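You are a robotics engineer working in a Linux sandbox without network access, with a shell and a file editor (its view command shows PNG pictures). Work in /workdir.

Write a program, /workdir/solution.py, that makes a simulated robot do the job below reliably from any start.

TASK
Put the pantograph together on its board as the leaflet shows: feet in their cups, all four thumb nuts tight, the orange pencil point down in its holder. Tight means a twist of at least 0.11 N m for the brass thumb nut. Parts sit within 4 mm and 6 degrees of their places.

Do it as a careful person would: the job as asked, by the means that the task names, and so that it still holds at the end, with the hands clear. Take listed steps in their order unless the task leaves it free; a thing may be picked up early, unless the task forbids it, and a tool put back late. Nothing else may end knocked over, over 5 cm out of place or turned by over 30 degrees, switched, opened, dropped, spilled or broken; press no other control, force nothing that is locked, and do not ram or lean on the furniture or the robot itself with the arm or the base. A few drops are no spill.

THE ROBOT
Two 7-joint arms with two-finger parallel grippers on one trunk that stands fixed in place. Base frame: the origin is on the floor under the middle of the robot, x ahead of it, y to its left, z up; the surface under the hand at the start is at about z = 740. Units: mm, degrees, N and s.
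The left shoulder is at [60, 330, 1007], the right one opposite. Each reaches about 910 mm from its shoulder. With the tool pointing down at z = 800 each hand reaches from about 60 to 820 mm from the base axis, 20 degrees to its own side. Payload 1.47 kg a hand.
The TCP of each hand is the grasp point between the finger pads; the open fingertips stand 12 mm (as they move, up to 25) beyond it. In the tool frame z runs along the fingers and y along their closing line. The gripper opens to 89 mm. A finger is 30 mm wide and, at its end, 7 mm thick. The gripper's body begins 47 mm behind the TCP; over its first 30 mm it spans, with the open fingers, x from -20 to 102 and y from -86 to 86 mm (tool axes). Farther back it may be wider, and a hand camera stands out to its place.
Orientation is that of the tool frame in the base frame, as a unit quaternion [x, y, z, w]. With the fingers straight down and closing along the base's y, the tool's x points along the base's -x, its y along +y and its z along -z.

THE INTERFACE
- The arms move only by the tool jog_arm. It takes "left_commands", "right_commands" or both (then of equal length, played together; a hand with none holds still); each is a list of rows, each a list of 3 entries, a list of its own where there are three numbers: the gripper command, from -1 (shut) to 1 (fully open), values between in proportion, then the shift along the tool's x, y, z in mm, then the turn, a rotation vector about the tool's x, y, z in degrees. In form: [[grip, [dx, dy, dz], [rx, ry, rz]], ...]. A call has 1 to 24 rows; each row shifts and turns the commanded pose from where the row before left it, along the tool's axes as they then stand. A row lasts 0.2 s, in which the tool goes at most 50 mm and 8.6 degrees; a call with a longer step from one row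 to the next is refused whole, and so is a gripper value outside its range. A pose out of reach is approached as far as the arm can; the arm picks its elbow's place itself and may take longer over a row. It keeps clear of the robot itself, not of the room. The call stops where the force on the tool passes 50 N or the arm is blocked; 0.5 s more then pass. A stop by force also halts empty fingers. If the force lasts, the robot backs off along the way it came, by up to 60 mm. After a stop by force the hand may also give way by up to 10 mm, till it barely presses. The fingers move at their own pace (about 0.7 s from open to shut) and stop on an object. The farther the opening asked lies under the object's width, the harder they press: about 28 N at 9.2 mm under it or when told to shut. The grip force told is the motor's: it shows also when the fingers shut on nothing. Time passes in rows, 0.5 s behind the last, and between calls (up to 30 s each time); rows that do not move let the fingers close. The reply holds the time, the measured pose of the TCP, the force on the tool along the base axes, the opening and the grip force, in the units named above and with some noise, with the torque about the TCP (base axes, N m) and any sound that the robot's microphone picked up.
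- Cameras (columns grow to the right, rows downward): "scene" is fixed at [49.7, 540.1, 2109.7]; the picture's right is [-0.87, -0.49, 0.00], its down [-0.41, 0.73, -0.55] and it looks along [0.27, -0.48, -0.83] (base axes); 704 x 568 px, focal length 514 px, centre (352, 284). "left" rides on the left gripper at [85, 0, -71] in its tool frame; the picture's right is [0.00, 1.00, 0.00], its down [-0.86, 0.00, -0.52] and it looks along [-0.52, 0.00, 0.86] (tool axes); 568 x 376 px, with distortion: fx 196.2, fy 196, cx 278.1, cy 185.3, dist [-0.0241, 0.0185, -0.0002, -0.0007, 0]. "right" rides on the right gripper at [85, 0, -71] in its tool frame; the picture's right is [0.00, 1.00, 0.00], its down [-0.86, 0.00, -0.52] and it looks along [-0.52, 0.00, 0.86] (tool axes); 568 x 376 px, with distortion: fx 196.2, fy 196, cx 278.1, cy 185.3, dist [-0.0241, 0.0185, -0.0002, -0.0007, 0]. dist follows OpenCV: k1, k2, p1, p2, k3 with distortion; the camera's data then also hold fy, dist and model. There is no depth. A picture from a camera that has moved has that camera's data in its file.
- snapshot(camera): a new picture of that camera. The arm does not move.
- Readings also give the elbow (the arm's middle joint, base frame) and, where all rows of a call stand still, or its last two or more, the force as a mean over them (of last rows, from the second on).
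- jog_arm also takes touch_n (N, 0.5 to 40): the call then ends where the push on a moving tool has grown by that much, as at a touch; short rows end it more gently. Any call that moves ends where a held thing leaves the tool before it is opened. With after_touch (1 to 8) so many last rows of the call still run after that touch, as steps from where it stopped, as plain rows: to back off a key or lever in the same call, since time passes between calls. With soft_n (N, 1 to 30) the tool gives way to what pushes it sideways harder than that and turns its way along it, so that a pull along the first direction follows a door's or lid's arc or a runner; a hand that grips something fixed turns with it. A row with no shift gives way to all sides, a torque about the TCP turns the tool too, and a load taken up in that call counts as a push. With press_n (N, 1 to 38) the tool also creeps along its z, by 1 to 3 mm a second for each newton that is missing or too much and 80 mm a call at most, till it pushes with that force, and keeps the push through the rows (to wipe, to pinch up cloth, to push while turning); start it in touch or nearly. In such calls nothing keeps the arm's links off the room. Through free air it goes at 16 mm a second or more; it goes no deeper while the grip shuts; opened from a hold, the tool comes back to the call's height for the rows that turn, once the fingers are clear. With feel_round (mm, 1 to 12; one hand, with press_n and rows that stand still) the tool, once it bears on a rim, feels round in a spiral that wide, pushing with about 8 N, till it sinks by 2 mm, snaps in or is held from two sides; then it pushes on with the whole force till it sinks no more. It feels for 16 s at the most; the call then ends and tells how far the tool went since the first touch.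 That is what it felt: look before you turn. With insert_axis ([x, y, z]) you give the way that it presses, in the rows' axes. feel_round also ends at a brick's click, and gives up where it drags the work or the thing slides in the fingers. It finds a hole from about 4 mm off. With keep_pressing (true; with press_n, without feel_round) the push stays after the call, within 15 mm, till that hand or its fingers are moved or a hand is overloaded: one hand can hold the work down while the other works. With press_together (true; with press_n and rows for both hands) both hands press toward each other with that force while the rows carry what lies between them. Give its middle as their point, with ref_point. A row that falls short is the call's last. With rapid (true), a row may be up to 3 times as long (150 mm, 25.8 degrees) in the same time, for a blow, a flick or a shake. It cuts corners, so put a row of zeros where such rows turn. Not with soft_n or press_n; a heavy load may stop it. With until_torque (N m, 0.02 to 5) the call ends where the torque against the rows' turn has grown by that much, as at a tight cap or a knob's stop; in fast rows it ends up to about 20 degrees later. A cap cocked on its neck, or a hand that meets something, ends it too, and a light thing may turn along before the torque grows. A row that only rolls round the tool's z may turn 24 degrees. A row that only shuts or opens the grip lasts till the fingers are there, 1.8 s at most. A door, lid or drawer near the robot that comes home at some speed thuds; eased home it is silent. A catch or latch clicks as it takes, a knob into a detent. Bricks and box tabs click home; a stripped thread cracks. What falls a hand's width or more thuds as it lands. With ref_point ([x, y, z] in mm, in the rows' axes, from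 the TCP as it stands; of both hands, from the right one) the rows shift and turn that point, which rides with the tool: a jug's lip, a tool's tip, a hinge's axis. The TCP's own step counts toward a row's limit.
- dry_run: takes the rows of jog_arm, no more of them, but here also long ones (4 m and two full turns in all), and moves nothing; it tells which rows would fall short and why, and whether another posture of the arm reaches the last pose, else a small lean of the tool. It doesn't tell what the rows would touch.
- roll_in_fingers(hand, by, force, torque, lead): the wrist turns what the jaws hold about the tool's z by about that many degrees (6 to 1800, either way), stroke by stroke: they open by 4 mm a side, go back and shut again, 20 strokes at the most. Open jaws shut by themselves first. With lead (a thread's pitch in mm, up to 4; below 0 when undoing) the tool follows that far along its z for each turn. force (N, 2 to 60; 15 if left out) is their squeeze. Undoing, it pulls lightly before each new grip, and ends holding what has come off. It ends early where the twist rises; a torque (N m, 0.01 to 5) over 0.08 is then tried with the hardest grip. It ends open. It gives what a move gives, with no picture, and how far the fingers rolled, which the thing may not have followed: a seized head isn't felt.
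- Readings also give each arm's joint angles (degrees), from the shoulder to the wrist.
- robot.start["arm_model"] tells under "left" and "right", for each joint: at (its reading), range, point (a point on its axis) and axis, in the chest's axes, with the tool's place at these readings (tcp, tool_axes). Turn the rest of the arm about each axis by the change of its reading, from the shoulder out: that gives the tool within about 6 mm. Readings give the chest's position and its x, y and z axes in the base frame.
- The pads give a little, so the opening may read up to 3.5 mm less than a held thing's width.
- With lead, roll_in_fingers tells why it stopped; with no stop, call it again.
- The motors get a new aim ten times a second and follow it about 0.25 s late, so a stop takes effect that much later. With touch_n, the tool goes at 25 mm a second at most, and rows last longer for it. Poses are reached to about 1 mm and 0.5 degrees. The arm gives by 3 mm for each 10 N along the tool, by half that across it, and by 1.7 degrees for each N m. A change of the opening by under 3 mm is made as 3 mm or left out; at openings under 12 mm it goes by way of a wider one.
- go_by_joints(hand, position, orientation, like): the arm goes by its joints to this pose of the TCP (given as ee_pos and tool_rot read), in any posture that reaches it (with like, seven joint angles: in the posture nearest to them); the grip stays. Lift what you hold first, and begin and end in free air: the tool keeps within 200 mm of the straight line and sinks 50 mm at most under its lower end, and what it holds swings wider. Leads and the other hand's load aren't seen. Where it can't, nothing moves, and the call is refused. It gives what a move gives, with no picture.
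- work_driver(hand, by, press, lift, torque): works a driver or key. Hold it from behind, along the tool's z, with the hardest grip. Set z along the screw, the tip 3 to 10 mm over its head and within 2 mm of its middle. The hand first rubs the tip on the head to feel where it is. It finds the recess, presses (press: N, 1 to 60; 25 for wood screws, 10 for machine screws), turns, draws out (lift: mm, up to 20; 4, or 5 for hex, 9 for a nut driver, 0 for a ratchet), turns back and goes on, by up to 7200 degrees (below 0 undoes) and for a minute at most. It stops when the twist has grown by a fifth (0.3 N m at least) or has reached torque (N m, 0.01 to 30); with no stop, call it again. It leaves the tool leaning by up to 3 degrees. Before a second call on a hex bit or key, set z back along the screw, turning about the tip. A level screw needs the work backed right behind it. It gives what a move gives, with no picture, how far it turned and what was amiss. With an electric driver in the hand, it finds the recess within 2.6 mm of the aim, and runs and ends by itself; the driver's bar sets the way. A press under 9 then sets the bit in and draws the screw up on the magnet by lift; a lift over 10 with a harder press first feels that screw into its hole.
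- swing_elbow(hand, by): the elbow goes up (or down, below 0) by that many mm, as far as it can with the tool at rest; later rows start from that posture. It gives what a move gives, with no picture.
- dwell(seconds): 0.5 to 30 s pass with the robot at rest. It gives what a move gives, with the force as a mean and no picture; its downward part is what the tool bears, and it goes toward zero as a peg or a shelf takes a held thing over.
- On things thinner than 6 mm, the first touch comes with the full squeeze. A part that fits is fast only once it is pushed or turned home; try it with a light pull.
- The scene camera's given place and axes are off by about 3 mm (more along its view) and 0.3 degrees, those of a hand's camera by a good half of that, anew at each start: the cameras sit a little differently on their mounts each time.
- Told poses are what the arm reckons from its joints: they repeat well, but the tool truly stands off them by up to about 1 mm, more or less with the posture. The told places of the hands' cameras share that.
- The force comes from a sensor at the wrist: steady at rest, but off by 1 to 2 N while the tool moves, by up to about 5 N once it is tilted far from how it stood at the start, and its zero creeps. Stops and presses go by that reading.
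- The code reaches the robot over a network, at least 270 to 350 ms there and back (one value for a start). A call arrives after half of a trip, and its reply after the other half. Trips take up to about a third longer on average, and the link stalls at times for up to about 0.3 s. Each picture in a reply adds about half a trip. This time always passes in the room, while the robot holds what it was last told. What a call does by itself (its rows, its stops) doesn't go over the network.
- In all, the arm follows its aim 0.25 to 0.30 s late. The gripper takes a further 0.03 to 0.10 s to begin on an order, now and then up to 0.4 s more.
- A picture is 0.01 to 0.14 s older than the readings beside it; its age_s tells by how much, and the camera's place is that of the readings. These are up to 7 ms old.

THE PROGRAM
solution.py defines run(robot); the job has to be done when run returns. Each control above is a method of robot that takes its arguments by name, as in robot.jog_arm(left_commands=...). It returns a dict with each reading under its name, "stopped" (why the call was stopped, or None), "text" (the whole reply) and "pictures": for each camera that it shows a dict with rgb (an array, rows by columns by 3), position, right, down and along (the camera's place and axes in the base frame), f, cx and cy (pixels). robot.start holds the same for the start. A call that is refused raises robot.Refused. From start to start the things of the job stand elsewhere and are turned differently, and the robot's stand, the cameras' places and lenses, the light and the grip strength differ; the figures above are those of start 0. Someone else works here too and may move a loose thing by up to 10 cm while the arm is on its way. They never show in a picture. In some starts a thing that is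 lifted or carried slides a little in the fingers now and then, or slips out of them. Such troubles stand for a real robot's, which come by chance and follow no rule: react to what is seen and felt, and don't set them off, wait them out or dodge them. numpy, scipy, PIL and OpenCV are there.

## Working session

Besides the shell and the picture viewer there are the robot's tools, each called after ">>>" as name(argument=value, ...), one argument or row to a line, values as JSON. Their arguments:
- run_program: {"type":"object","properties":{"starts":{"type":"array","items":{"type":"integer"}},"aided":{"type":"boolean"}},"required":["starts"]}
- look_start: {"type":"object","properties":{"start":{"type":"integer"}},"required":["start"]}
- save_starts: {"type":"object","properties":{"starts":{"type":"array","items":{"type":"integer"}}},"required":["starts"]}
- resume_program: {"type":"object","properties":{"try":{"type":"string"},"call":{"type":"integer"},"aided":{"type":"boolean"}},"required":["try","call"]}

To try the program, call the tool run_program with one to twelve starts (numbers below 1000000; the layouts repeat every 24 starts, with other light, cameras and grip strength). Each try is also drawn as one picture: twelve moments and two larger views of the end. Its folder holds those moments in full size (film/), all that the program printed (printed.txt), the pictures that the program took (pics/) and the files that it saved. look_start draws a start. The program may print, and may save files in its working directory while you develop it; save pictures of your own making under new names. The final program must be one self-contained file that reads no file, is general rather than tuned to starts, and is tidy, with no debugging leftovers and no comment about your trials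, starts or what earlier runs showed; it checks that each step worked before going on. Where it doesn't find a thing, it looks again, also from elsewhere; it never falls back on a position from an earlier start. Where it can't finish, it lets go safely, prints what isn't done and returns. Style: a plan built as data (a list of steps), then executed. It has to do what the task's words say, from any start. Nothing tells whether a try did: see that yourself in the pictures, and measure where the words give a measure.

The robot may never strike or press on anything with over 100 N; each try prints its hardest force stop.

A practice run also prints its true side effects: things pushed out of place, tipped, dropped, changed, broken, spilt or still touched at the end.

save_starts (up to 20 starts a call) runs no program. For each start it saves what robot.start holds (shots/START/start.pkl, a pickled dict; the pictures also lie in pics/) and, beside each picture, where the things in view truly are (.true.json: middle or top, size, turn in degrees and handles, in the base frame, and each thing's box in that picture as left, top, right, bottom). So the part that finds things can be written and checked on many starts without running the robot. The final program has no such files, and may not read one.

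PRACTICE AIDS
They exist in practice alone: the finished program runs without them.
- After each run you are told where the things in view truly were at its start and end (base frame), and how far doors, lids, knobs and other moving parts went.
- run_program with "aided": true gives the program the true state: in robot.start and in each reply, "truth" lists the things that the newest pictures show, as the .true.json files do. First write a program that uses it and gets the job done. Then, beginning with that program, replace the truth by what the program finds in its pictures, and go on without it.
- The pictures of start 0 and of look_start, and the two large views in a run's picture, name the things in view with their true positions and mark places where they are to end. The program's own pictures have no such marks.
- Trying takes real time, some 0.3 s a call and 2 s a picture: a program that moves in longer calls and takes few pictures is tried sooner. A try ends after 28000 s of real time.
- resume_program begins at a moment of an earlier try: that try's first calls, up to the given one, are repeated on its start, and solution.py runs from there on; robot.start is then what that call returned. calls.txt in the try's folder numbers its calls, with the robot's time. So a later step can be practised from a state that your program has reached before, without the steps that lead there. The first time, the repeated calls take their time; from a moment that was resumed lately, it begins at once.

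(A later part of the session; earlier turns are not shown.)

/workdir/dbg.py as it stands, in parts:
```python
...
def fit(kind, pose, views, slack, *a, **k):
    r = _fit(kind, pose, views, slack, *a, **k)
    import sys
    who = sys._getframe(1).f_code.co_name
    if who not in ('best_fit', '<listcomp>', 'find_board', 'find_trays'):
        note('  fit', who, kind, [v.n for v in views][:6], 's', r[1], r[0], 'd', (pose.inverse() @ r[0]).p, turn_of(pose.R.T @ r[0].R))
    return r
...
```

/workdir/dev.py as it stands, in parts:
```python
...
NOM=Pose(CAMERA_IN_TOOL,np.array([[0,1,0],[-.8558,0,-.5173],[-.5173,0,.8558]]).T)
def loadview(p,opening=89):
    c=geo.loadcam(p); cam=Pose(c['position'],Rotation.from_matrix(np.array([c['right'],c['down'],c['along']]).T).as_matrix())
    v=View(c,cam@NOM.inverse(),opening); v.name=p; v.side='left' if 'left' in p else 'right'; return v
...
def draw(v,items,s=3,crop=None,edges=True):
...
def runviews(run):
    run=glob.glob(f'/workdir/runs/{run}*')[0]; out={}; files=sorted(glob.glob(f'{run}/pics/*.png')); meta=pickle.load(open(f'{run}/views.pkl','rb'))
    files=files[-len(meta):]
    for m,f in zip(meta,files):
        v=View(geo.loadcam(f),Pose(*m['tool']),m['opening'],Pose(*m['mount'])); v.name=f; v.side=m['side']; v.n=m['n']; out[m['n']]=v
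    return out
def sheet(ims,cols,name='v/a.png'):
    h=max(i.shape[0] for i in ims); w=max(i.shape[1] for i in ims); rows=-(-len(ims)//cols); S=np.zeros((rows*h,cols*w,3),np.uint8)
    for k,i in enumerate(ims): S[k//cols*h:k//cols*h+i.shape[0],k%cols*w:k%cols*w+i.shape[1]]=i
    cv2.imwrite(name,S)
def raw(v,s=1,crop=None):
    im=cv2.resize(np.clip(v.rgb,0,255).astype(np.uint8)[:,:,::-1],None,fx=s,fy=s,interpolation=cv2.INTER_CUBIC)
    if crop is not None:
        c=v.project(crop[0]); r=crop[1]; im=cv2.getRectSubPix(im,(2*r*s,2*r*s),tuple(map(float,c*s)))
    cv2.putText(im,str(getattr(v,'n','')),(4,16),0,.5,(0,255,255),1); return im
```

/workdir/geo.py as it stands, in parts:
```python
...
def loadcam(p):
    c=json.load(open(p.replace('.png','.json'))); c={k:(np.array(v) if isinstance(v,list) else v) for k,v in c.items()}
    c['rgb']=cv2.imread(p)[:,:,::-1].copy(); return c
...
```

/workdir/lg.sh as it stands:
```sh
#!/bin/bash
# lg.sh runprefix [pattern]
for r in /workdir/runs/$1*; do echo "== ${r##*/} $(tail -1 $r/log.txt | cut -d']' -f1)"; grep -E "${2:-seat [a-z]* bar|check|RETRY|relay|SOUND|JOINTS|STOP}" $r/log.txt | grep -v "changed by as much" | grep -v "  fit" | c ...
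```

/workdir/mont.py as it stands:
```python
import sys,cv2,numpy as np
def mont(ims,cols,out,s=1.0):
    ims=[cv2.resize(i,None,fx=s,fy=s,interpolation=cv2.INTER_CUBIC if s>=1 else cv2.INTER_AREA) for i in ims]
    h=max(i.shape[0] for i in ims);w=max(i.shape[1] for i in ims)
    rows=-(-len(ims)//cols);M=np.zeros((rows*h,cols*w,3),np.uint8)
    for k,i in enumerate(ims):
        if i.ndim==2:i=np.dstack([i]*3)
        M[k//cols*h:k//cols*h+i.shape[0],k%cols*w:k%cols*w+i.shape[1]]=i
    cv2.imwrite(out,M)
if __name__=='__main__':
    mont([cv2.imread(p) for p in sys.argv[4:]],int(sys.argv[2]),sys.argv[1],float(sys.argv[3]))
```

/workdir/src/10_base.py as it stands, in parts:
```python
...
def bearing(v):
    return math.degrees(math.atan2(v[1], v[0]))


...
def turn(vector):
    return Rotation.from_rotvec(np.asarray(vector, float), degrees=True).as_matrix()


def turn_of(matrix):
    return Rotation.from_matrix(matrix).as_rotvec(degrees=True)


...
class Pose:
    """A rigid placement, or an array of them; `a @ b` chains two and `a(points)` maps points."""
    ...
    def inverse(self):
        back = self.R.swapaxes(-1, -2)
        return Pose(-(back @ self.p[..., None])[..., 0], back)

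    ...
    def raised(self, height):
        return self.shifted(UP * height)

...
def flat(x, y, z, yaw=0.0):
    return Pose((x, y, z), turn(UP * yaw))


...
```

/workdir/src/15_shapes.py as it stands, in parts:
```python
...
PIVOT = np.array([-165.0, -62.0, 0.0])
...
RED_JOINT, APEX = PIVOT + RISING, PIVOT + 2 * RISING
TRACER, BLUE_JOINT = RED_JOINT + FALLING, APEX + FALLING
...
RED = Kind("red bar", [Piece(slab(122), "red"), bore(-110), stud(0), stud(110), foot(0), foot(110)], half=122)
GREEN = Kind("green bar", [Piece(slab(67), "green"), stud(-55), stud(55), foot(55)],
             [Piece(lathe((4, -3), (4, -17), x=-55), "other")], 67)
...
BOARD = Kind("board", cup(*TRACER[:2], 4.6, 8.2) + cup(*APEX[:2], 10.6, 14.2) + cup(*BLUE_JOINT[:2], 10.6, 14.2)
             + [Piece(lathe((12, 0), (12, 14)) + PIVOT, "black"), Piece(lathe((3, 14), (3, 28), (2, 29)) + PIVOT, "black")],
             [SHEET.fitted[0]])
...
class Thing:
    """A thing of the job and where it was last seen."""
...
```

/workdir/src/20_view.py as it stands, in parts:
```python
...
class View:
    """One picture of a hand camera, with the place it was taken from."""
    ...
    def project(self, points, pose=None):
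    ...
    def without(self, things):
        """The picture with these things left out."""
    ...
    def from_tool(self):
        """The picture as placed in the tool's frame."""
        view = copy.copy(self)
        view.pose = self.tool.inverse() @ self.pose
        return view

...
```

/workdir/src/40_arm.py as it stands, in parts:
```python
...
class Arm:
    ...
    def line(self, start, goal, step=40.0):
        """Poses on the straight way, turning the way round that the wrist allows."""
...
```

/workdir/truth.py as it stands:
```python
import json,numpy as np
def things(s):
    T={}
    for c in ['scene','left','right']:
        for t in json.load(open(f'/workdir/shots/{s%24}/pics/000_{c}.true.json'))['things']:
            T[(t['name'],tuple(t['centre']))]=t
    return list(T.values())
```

```bash
cd /workdir; ./lg.sh 016
```

```text
== 016_start1 [239s c78 p20
[155s c52 p17] STOP left stopped in row 3 (left hand): the arm was blocked (forearm on something outside); the commanded pose is now the measured one
[155s c52 p17] RETRY the left hand did not get to [629. 493. 844.]: stopped in row 3 (left hand): the arm was blocked (forearm on something outside); the commanded pose is now the measured one
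[182s c61 p18] STOP left stopped in row 3 (left hand): the arm was blocked (forearm on something outside); the commanded pose is now the measured one
[182s c61 p18] RETRY the left hand did not get to [629. 493. 844.]: stopped in row 3 (left hand): the arm was blocked (forearm on something outside); the commanded pose is now the measured one
[209s c69 p19] STOP left stopped in row 3 (left hand): the arm was blocked (forearm on something outside); the commanded pose is now the measured one
[209s c69 p19] RETRY the left hand did not get to [629. 493. 844.]: stopped in row 3 (left hand): the arm was blocked (forearm on something outside); the commanded pose is now the measured one
[239s c78 p20] STOP left stopped in row 3 (left hand): the arm was blocked (forearm on something outside); the commanded pose is now the measured one
[239s c78 p20] RETRY the left hand did not get to [629. 493. 844.]: stopped in row 3 (left hand): the arm was blocked (forearm on something outside); the commanded pose is now the measured one
== 016_start19 [219s c74 p20
[146s c51 p17] STOP left stopped in row 23 (left hand): the arm was blocked (forearm on something outside); the commanded pose is now the measured one
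[146s c51 p17] RETRY the left hand did not get to [680. 441. 843.]: stopped in row 23 (left hand): the arm was blocked (forearm on something outside); the commanded pose is now the measured one
[150s c53 p17] STOP left stopped in row 3 (left hand): the arm was blocked (forearm on something outside); the commanded pose is now the measured one
[172s c59 p18] STOP left stopped in row 23 (left hand): the arm was blocked (forearm on something outside); the commanded pose is now the measured one
[172s c59 p18] RETRY the left hand did not get to [680. 441. 843.]: stopped in row 23 (left hand): the arm was blocked (forearm on something outside); the commanded pose is now the measured one
[194s c66 p19] STOP left stopped in row 23 (left hand): the arm was blocked (forearm on something outside); the commanded pose is now the measured one
[194s c66 p19] RETRY the left hand did not get to [680. 441. 843.]: stopped in row 23 (left hand): the arm was blocked (forearm on something outside); the commanded pose is now the measured one
[197s c68 p19] STOP left stopped in row 2 (left hand): the arm was blocked; the commanded pose is now the measured one
[219s c74 p20] STOP left stopped in row 23 (left hand): the arm was blocked (forearm on something outside); the commanded pose is now the measured one
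[219s c74 p20] RETRY the left hand did not get to [680. 441. 843.]: stopped in row 23 (left hand): the arm was blocked (forearm on something outside); the commanded pose is now the measured one
== 016_start3 [235s c79 p20
[148s c50 p17] STOP left stopped in row 24 (left hand): the arm was blocked (forearm on something outside); the commanded pose is now the measured one
[148s c50 p17] RETRY the left hand did not get to [666. 456. 844.]: stopped in row 24 (left hand): the arm was blocked (forearm on something outside); the commanded pose is now the measured one
[175s c58 p18] STOP left stopped in row 24 (left hand): the arm was blocked (forearm on something outside); the commanded pose is now the measured one
[175s c58 p18] RETRY the left hand did not get to [666. 456. 844.]: stopped in row 24 (left hand): the arm was blocked (forearm on something outside); the commanded pose is now the measured one
[206s c69 p19] STOP left stopped in row 24 (left hand): the arm was blocked (forearm on something outside); the commanded pose is now the measured one
[206s c69 p19] RETRY the left hand did not get to [666. 456. 844.]: stopped in row 24 (left hand): the arm was blocked (forearm on something outside); the commanded pose is now the measured one
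[235s c79 p20] STOP left stopped in row 24 (left hand): the arm was blocked (forearm on something outside); the commanded pose is now the measured one
[235s c79 p20] RETRY the left hand did not get to [666. 456. 844.]: stopped in row 24 (left hand): the arm was blocked (forearm on something outside); the commanded pose is now the measured one
== 016_start5 [848s c332 p66
[224s c85 p23] seat red bar [0. 0. 0.] 3.32 (1.29 3.55) [ 0.39 -0.01  3.32] [ 0.3  1.1 -0.2] [ 0.01  0.06 -0.01]
[252s c95 p25] check red bar 0.86 0.75 0.74 [-110.33   -0.48    0.74  109.67    0.67    0.14] [0.61 0.11 0.15]
[261s c97 p25] JOINTS left [ 67.  40. -53. 130.  31.  -7.  22.]
[276s c102 p26] JOINTS left [-82.  48.  64. 130. -28.   1. -39.]
[283s c105 p27] relay -> (0.22 left 776 <[638.   0. 769.] y80.0 t0.0>)
[425s c162 p37] seat green bar [0. 0. 0.] 1.75 (1.58 3.62) [0.19 0.35 1.75] [0.4 0.8 0.2] [-0.04  0.    0.03]
[450s c172 p38] seat green bar [1.3 0.  0. ] 2.40 (1.09 2.80) [-0.65 -0.32  2.4 ] [ 0.5  0.1 -0.4] [0.03 0.06 0.01]
[474s c182 p39] seat green bar [-1.3  0.   0. ] 3.67 (0.87 4.09) [ 0.25 -0.37  3.67] [ 1.3 -2.1  0.8] [-0.04  0.06  0.05]
[495s c192 p40] seat green bar [0.  1.3 0. ] 4.00 (0.99 3.97) [-0.21 -0.88  4.  ] [-0.3 -0.6  1. ] [-0.06  0.03 -0.04]
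[518s c202 p41] seat green bar [-0.  -1.3  0. ] 1.79 (1.13 1.93) [1.28 0.06 1.79] [0.1 0.6 1.1] [-0.01 -0.03 -0.03]
[543s c212 p43] check green bar 0.83 1.07 0.57 [-54.61  -0.99   0.57  55.38  -0.57   0.24] [0.67 0.19 0.42]
[570s c223 p45] relay -> (2.49 right 833 <[554.  -99.7 754.2] y-90.0 t4.9>)
[703s c277 p55] seat blue bar [0. 0. 0.] 0.49 (1.08 1.69) [-0.07 -0.59  0.49] [-0.2 -0.5  0.3] [0.02 0.05 0.03]
[730s c289 p57] check blue bar 0.84 1.53 0.33 [-108.52   -0.1     0.29  111.48   -0.39    0.33] [0.56 0.15 0.44]
[821s c324 p64] seat yellow bar [0. 0. 0.] -0.39 (0.51 0.34) [-0.24  0.72 -0.39] [-0.3 -0.8  0.6] [0.09 0.   0.03]
[848s c332 p66] check yellow bar 0.81 1.14 1.68 [-55.8    0.81   1.68  54.2    0.44   1.24] [0.31 0.09 0.11]
```

```bash
cd /workdir; awk '$1>=40 && $1<=55' runs/016_start1/joints.txt | cut -d'w' -f1 | tr -s ' ' | tr -d '.'; echo; awk '$1>=92 && $1<=108' runs/016_start5/joints.txt | cut -d'w' -f1 | tr -s ' ' | tr -d '.'
```

```text
40 l [636 56 913] [-25 25 -0] J [ 5 22 22 109 -16 26 11] E [ 212 297 1261] P [473 -0 25 0] 
42 l [636 56 913] [-25 25 -0] J [ 5 22 22 109 -16 26 11] E [ 212 297 1261] P [473 -0 25 0] 
43 l [657 58 911] [-95 20 -0] J [-11 43 43 79 -10 61 -70] E [ 292 338 1193] P [575 -22 63 87] 
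44 l [657 58 912] [-95 20 -0] J [ 1 38 24 79 5 60 -78] E [ 278 304 1208] P [575 -22 63 87] 
46 l [657 58 912] [-95 20 -0] J [ 1 38 25 79 5 60 -78] E [ 278 304 1208] P [575 -22 63 87] 
47 l [652 299 850] [44 44 -0] J [ 70 45 -63 123 -0 12 67] E [ 181 136 1198] P [ 447 73 36 -115] 
48 l [652 323 844] [58 46 0] J [ 70 53 -65 116 4 24 76] E [ 190 115 1166] P [ 468 67 47 -120] 
49 l [652 323 844] [58 46 -0] J [ 27 28 -17 112 -60 41 117] E [ 228 261 1243] P [ 468 67 47 -120] 
51 l [633 465 867] [-26 46 0] J [-86 47 66 127 -25 5 -39] E [ 124 556 1190] P [430 -82 30 115] 
52 l [630 458 865] [-33 45 0] J [-88 53 70 125 -27 13 -45] E [ 117 572 1170] P [436 -75 36 116] 
53 l [630 458 866] [-33 45 0] J [-88 53 70 125 -27 13 -45] E [ 117 572 1170] P [436 -75 36 116] 
54 l [630 457 895] [-33 45 0] J [-91 51 74 124 -26 16 -44] E [ 107 567 1181] P [434 -71 37 111] 
55 l [630 458 895] [-33 46 0] J [ -62 21 45 121 56 26 -103] E [ 158 436 1267] P [435 -71 38 111] 

92 l [643 113 846] [37 46 0] J [ 49 32 -20 105 -55 40 112] E [ 205 193 1228] P [ 494 65 48 -117] 
93 l [680 279 846] [-62 46 -0] J [-66 70 73 107 -36 32 -54] E [ 221 565 1093] P [494 -65 48 117] 
94 l [680 279 847] [-63 46 -0] J [ -28 34 26 106 51 38 -110] E [ 248 405 1225] P [494 -65 48 117] 
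96 l [680 279 847] [-62 46 -0] J [ -28 34 26 106 51 38 -110] E [ 248 405 1225] P [494 -65 48 117] 
97 l [645 277 843] [24 44 -0] J [ 67 40 -53 130 31 -7 22] E [ 182 151 1211] P [ 430 92 22 -120] 
98 l [633 276 843] [53 46 -0] J [ 84 69 -74 118 39 29 53] E [ 140 59 1100] P [ 454 68 47 -122] 
99 l [633 276 842] [53 46 -0] J [ 47 28 -33 116 -53 36 116] E [ 203 220 1244] P [ 454 68 47 -123] 
101 l [633 276 843] [53 46 0] J [ 31 25 -16 115 -62 42 120] E [ 214 254 1250] P [ 454 68 47 -122] 
102 l [625 419 843] [-30 46 0] J [-82 48 64 130 -28 1 -39] E [ 140 556 1184] P [419 -87 31 122] 
103 l [622 447 842] [-47 46 0] J [-89 65 72 119 -33 27 -56] E [ 113 602 1117] P [452 -68 46 123] 
104 l [622 447 843] [-47 46 0] J [ -57 29 37 117 51 34 -114] E [ 185 463 1242] P [453 -68 47 123] 
106 l [622 448 842] [-47 46 0] J [ -57 29 37 117 50 34 -114] E [ 185 463 1242] P [453 -68 47 123] 
107 l [622 448 843] [-47 46 0] J [ -44 26 23 116 59 40 -118] E [ 198 436 1249] P [454 -68 47 122] 
108 l [707 366 821] [-11 5 0] J [ 5 40 -11 86 10 50 -20] E [ 289 321 1197] P [553 -1 49 15] 
```

View /workdir/runs/016_start3/film.png

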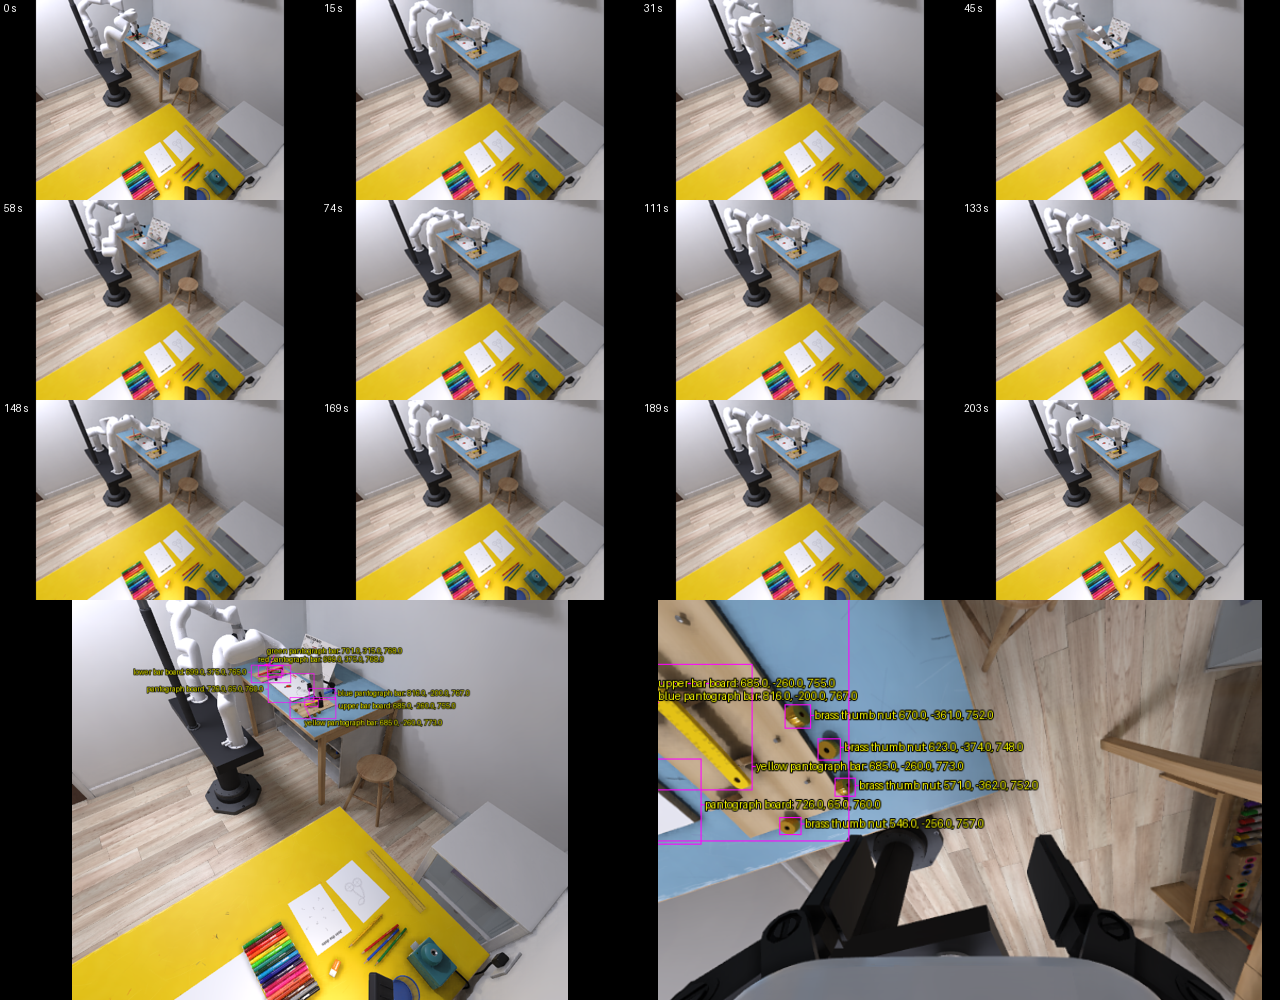

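```bash
cd /workdir; cat > t13.py <<'EOF'
from dev import *
ims=[]
for s in (1,3,19,5,13,8):
    f=glob.glob(f'shots/{s}/pics/*scene.png')[0]; c=geo.loadcam(f); v=View(c,Pose([0,0,-5000.]),89)
    im=cv2.imread(f)
    for y,col in ((650,(0,0,255)),(750,(0,255,0)),(850,(255,0,0)),(-650,(0,0,255)),(-750,(0,255,0)),(-850,(255,0,0))):
        P=v.project(np.array([[x,y,0.] for x in (-300,1100)])); cv2.line(im,tuple(P[0].astype(int).tolist()),tuple(P[1].astype(int).tolist()),col,1)
    cv2.putText(im,str(s),(5,20),0,.7,(0,255,255),2)
    ims.append(cv2.resize(im,None,fx=.75,fy=.75,interpolation=cv2.INTER_AREA))
sheet(ims,3)
EOF
python t13.py
```

```text
(no output)
```

View /workdir/v/a.png

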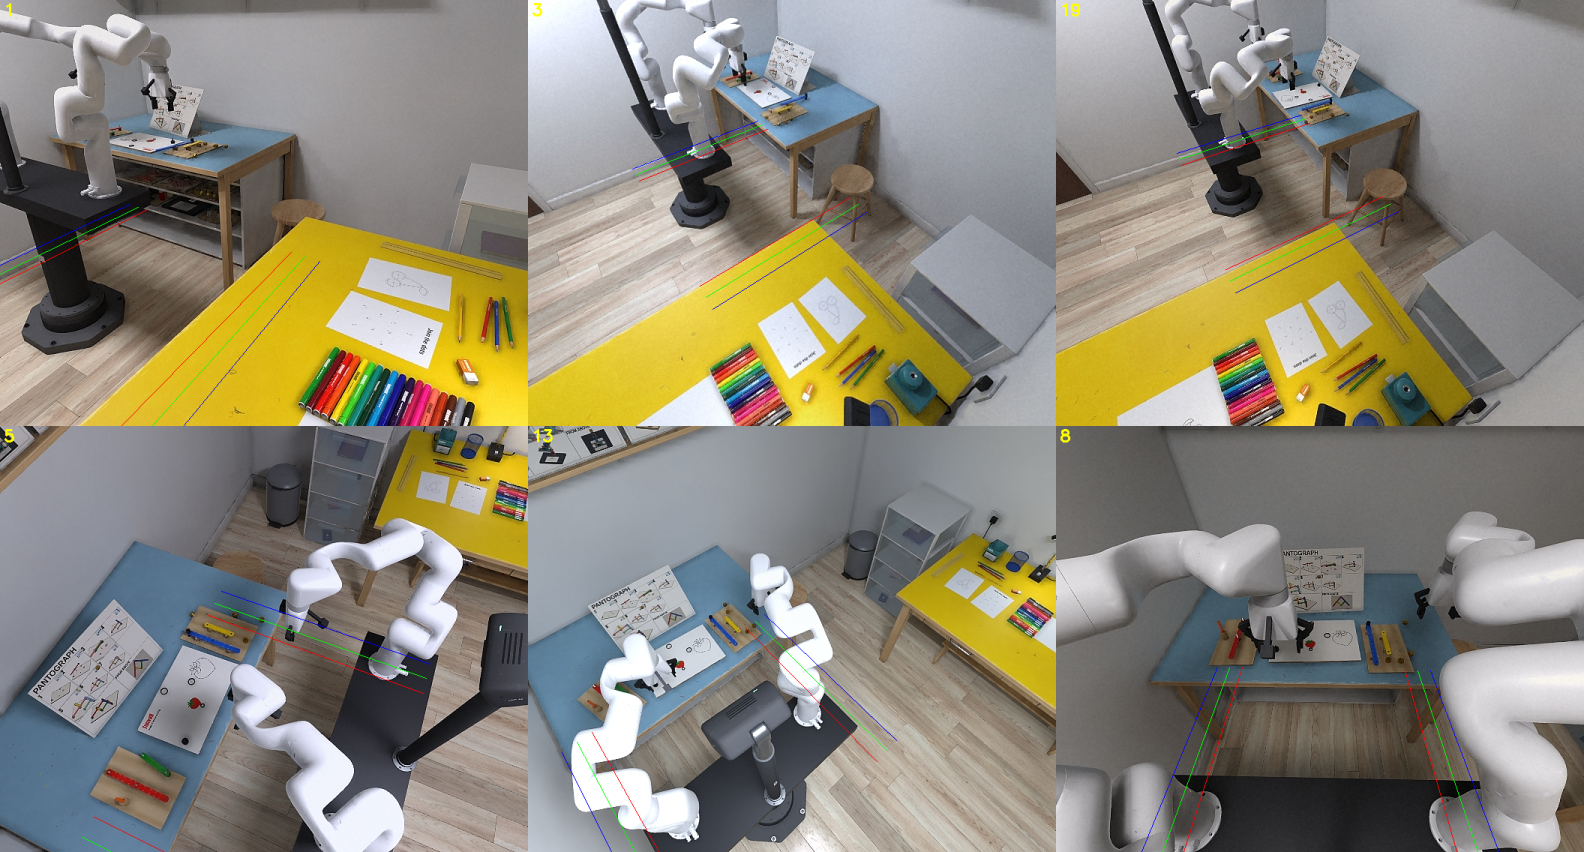

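```bash
cd /workdir; grep -E "fit|in_hand|mounts" runs/016_start5/log.txt | sed -n '3,12p;22,34p' | cut -c1-170; cat > t14.py <<'EOF'
from dev import *
V=runviews('016_start5'); st=pickle.load(open('runs/016_start5/state.pkl','rb')); B=Pose(*st['board'])
red=Thing(RED,Pose(*st['parts']['red bar']))
for kind,ns,held in ((RED,(21,22),Pose([35.5,-.3,25],turn([180,0,0])@turn([0,-10,0]))),):
    pass
import re
for ns,kind in (((21,22),RED),((35,36),GREEN)):
    W=[V[n] for n in ns]
    place=(flat(*((B(PIVOT)+B(APEX))/2)[:2],769,bearing(B(APEX)-B(PIVOT))) if kind is RED else flat(*((B(TRACER)+B(BLUE_JOINT))/2)[:2],769,bearing(B(BLUE_JOINT)-B(TRACER))))
    held=W[0].tool.inverse()@(place@Pose([0,-30,0])).raised(40 if kind is RED else 28)
    held,s=fit(kind,held,[v.from_tool() for v in W],(3,3,3,1,2,1),(6,4,3,2,1.5,1.5)); print(kind.name,held.p,held.tilt,s)
    S=[v.without([Thing(kind,v.tool@held)]+[red]*(kind is GREEN)) for v in W]
    for sl in ((1,1,0,0,0,.3),(2,2,2,0,0,.3)):
        for views in (S,S[:1],S[1:]):
            p,s=fit(BOARD,B,views,sl,(3,2,1.5,1.5)); d=place.inverse()@p@B.inverse()@place; print(sl,len(views),d.p,round(d.yaw,2),round(s,2))
    if kind is GREEN: sheet([draw(v,[(BOARD,B),(kind,v.tool@held)],2) for v in S]+[raw(V[37],2),raw(V[41],2)],2)
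EOF
python t14.py; python -c "
import cv2; i=cv2.imread('/workdir/v/a.png'); cv2.imwrite('/workdir/v/a.png',cv2.resize(i,None,fx=.7,fy=.7,interpolation=cv2.INTER_AREA))"
```

```text
[119s c47 p16] mounts ([ 1.66 -0.63 -3.07] [0.19 0.06 0.13]) ([-1.52  1.42 -0.85] [0.07 0.33 0.06]) <[716.1  89.7 752. ] y-87.9 t0.0>
[164s c59 p19]   fit pick red bar (19) s 0.96 <[726.2 450.3 766.7] y-0.1 t0.1> d [-0.16 -0.31 -0.08] [-0.03  0.08 -0.06]
[164s c59 p19]   fit pick red bar (19 19 17 18) s 0.90 <[726.3 450.4 766.9] y-0.1 t0.0> d [-0.03 -0.22  0.16] [-0.    0.02 -0.03]
[182s c71 p20]   fit in_hand red bar (20) s 0.96 <[34.4 -0.  24.6] y-0.0 t170.1> d [ 0.12  0.01 -0.11] [ 0.   -0.21  0.01]
[182s c71 p20] in_hand left red bar <[34.3 -0.  24.5] y-0.0 t169.9> (.) -> <[34.4 -0.  24.6] y-0.0 t170.1>
[195s c75 p22]   fit in_hand red bar (21 22) s 0.64 <[33.9 -0.3 24.9] y-0.2 t170.0> d [-0.54  0.28 -0.34] [0.01 0.1  0.14]
[195s c75 p22] in_hand left red bar <[34.4 -0.  24.6] y-0.0 t170.1> (. .) -> <[33.9 -0.3 24.9] y-0.2 t170.0>
[195s c75 p22]   fit sight_supports board (21 22) s 0.83 <[715.5  89.3 752. ] y-87.9 t0.0> d [ 0.34 -0.57  0.  ] [ 0.    0.   -0.02]
[224s c85 p23]   fit in_hand red bar (23) s 0.87 <[33.6  0.5 24.9] y0.1 t169.6> d [-0.21 -0.8  -0.1 ] [ 0.01  0.37 -0.24]
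[224s c85 p23] in_hand left red bar <[33.9 -0.3 24.9] y-0.2 t170.0> (.) -> <[33.6  0.5 24.9] y0.1 t169.6>
[385s c146 p34]   fit in_hand green bar (34) s 0.73 <[-5.  -0.7 17.1] y-0.0 t175.1> d [-0.31  0.69 -0.34] [-0.01 -0.12  0.02]
[385s c146 p34] in_hand left green bar <[-4.7  0.  16.8] y0.0 t175.0> (.) -> <[-5.  -0.7 17.1] y-0.0 t175.1>
[402s c152 p36]   fit in_hand green bar (35 36) s 0.57 <[-6.5 -0.4 17.2] y-0.0 t174.6> d [-1.52 -0.25 -0.25] [-0.    0.51 -0.01]
[402s c152 p36] in_hand left green bar <[-5.  -0.7 17.1] y-0.0 t175.1> (. .) -> <[-6.5 -0.4 17.2] y-0.0 t174.6>
[402s c152 p36]   fit sight_supports board (35 36) s 0.83 <[715.4  89.8 752. ] y-87.9 t0.0> d [-0.47 -0.05  0.  ] [0.   0.   0.04]
[425s c162 p37]   fit in_hand green bar (37) s 0.70 <[-5.7  0.4 17.2] y0.0 t174.8> d [ 0.86 -0.88  0.12] [ 0.04 -0.18 -0.05]
[425s c162 p37] in_hand left green bar <[-6.5 -0.4 17.2] y-0.0 t174.6> (.) -> <[-5.1  0.7 16.2] y-0.0 t175.4>
[450s c172 p38]   fit in_hand green bar (38) s 0.76 <[-5.5  0.7 16. ] y-0.0 t175.5> d [-0.33 -0.02  0.16] [-0.   -0.14  0.  ]
[450s c172 p38] in_hand left green bar <[-5.1  0.7 16.2] y-0.0 t175.4> (.) -> <[-5.5  0.7 16. ] y-0.0 t175.5>
[474s c182 p39]   fit in_hand green bar (39) s 0.76 <[-5.5  0.7 15.8] y0.0 t175.5> d [-0.05  0.03  0.13] [-0.    0.01 -0.01]
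[474s c182 p39] in_hand left green bar <[-5.5  0.7 16. ] y-0.0 t175.5> (.) -> <[-5.5  0.7 15.8] y0.0 t175.5>
[495s c192 p40]   fit in_hand green bar (40) s 0.76 <[-5.4  0.7 16. ] y0.0 t175.6> d [ 0.14  0.04 -0.12] [ 0.   -0.05 -0.03]
[495s c192 p40] in_hand left green bar <[-5.5  0.7 15.8] y0.0 t175.5> (.) -> <[-5.4  0.7 16. ] y0.0 t175.6>
red bar [31.03  0.06 29.06] 168.30584723669588 0.6388484141600687
(1, 1, 0, 0, 0, 0.3) 2 [ 0.39 -0.29 -0.  ] -0.04 0.83
(1, 1, 0, 0, 0, 0.3) 1 [ 0.12 -0.27 -0.  ] -0.0 0.85
(1, 1, 0, 0, 0, 0.3) 1 [ 0.43 -0.42  0.  ] -0.02 0.81
(2, 2, 2, 0, 0, 0.3) 2 [ 0.35 -0.17  0.28] -0.03 0.84
(2, 2, 2, 0, 0, 0.3) 1 [ 0.12 -0.28  0.01] -0.0 0.85
(2, 2, 2, 0, 0, 0.3) 1 [ 0.31 -0.19  0.44] -0.0 0.8
green bar [-6.94  0.09 18.04] 174.01457179058474 0.6054011418692151
(1, 1, 0, 0, 0, 0.3) 2 [-0.   -0.01 -0.  ] 0.01 0.82
(1, 1, 0, 0, 0, 0.3) 1 [-0.01  0.25 -0.  ] -0.06 0.87
(1, 1, 0, 0, 0, 0.3) 1 [-0.02 -0.25  0.  ] 0.01 0.79
(2, 2, 2, 0, 0, 0.3) 2 [ 0.11 -0.12  0.76] -0.0 0.84
(2, 2, 2, 0, 0, 0.3) 1 [ 0.1  -0.02  0.79] -0.05 0.89
(2, 2, 2, 0, 0, 0.3) 1 [ 0.04 -0.26  0.34] 0.03 0.79
```

View /workdir/v/a.png

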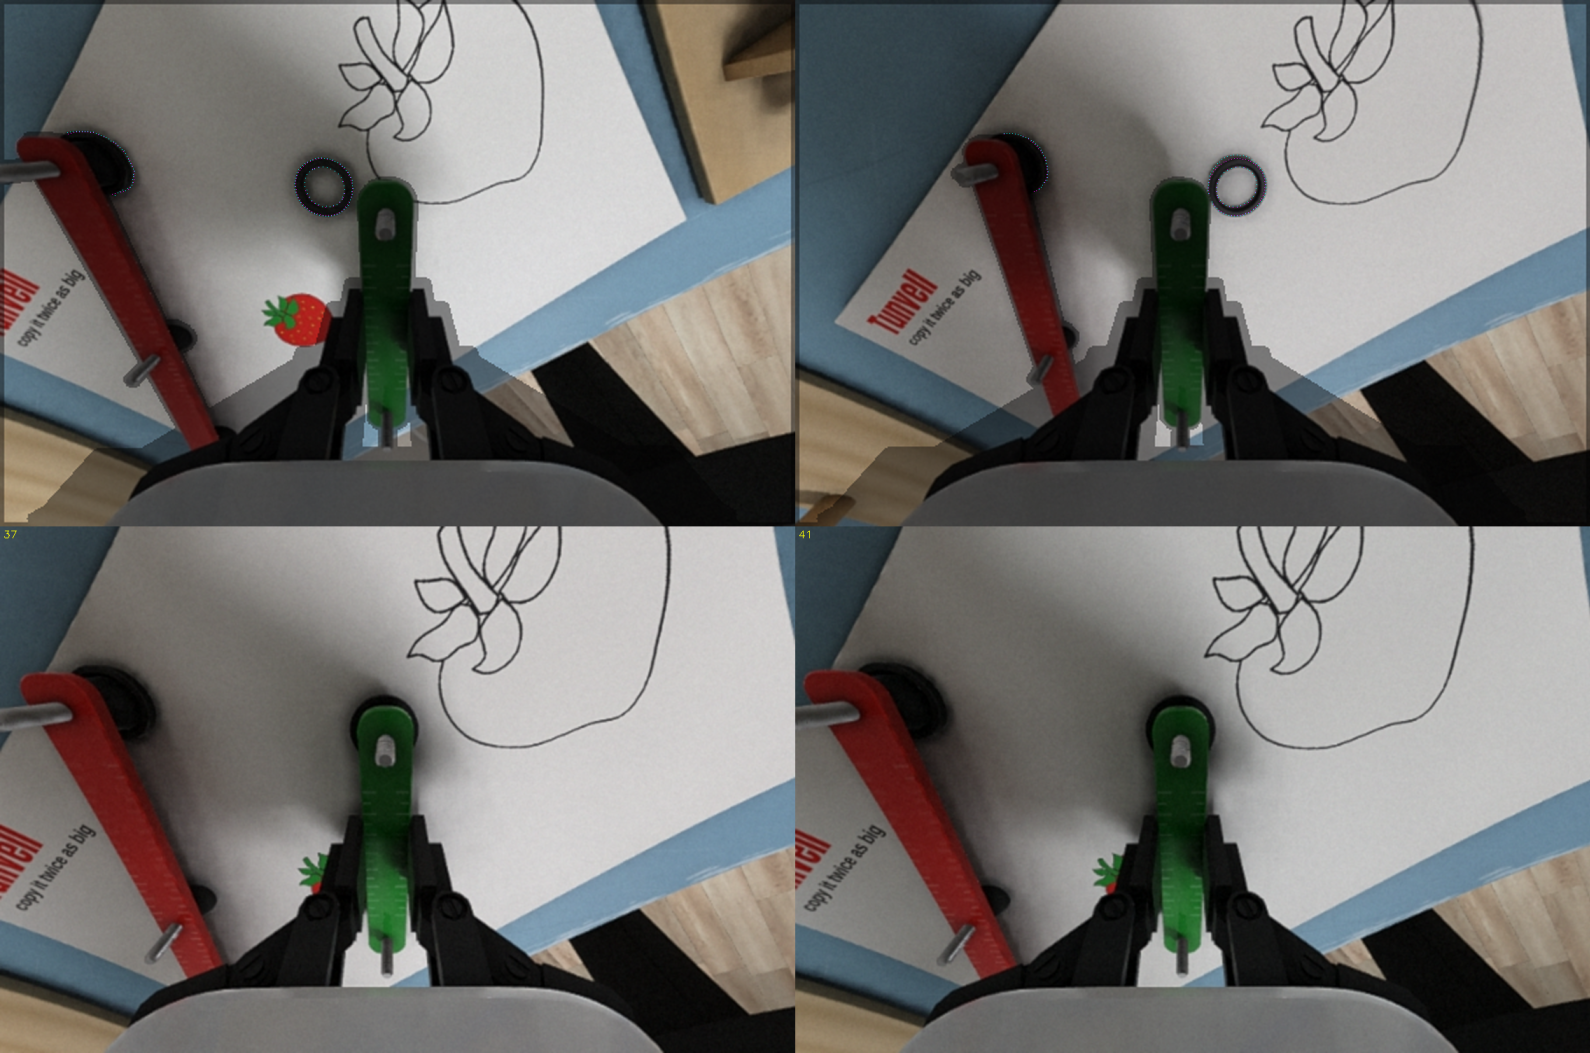

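```bash
cd /workdir; cat > t14.py <<'EOF'
from dev import *
V=runviews('016_start5')
for n in (17,19,20,21,22,23,34,35,36,37,41):
    v=V[n]; c=loadview(v.name); d=v.tool.inverse()@c.pose; print(n,d.p,turn_of(NOM.R.T@d.R), json.load(open(v.name[:-3]+'json')).get('age_s'))
EOF
python t14.py; grep -n "snapshot" xlib.py e*.py | head -5
```

```text
17 [ 85.73  -0.83 -71.78] [ 0.03 -0.15 -0.04] 0.026
19 [ 84.7   -0.42 -72.37] [-0.08 -0.08 -0.13] 0.046
20 [ 84.67  -0.27 -72.01] [-0.    0.02 -0.07] 0.039
21 [ 84.43   0.4  -71.61] [-0.14 -0.01 -0.01] 0.044
22 [ 84.18  -0.6  -71.39] [-0.18 -0.04 -0.21] 0.024
23 [ 84.33   0.05 -71.77] [-0.19  0.11 -0.02] 0.041
34 [ 85.08  -0.96 -71.48] [ 0.1  -0.08 -0.05] 0.036
35 [ 84.15  -0.76 -71.52] [-0.14  0.05 -0.07] 0.022
36 [ 84.33   0.45 -71.56] [-0.18 -0.04 -0.1 ] 0.051
37 [ 84.71   0.36 -71.38] [-0.16  0.04 -0.06] 0.031
41 [ 84.49   0.35 -71.73] [-0.1  -0.01 -0.09] 0.055
xlib.py:33:        r=s.r.snapshot(camera=h); s.snapr=r; return r['pictures'][h]
```

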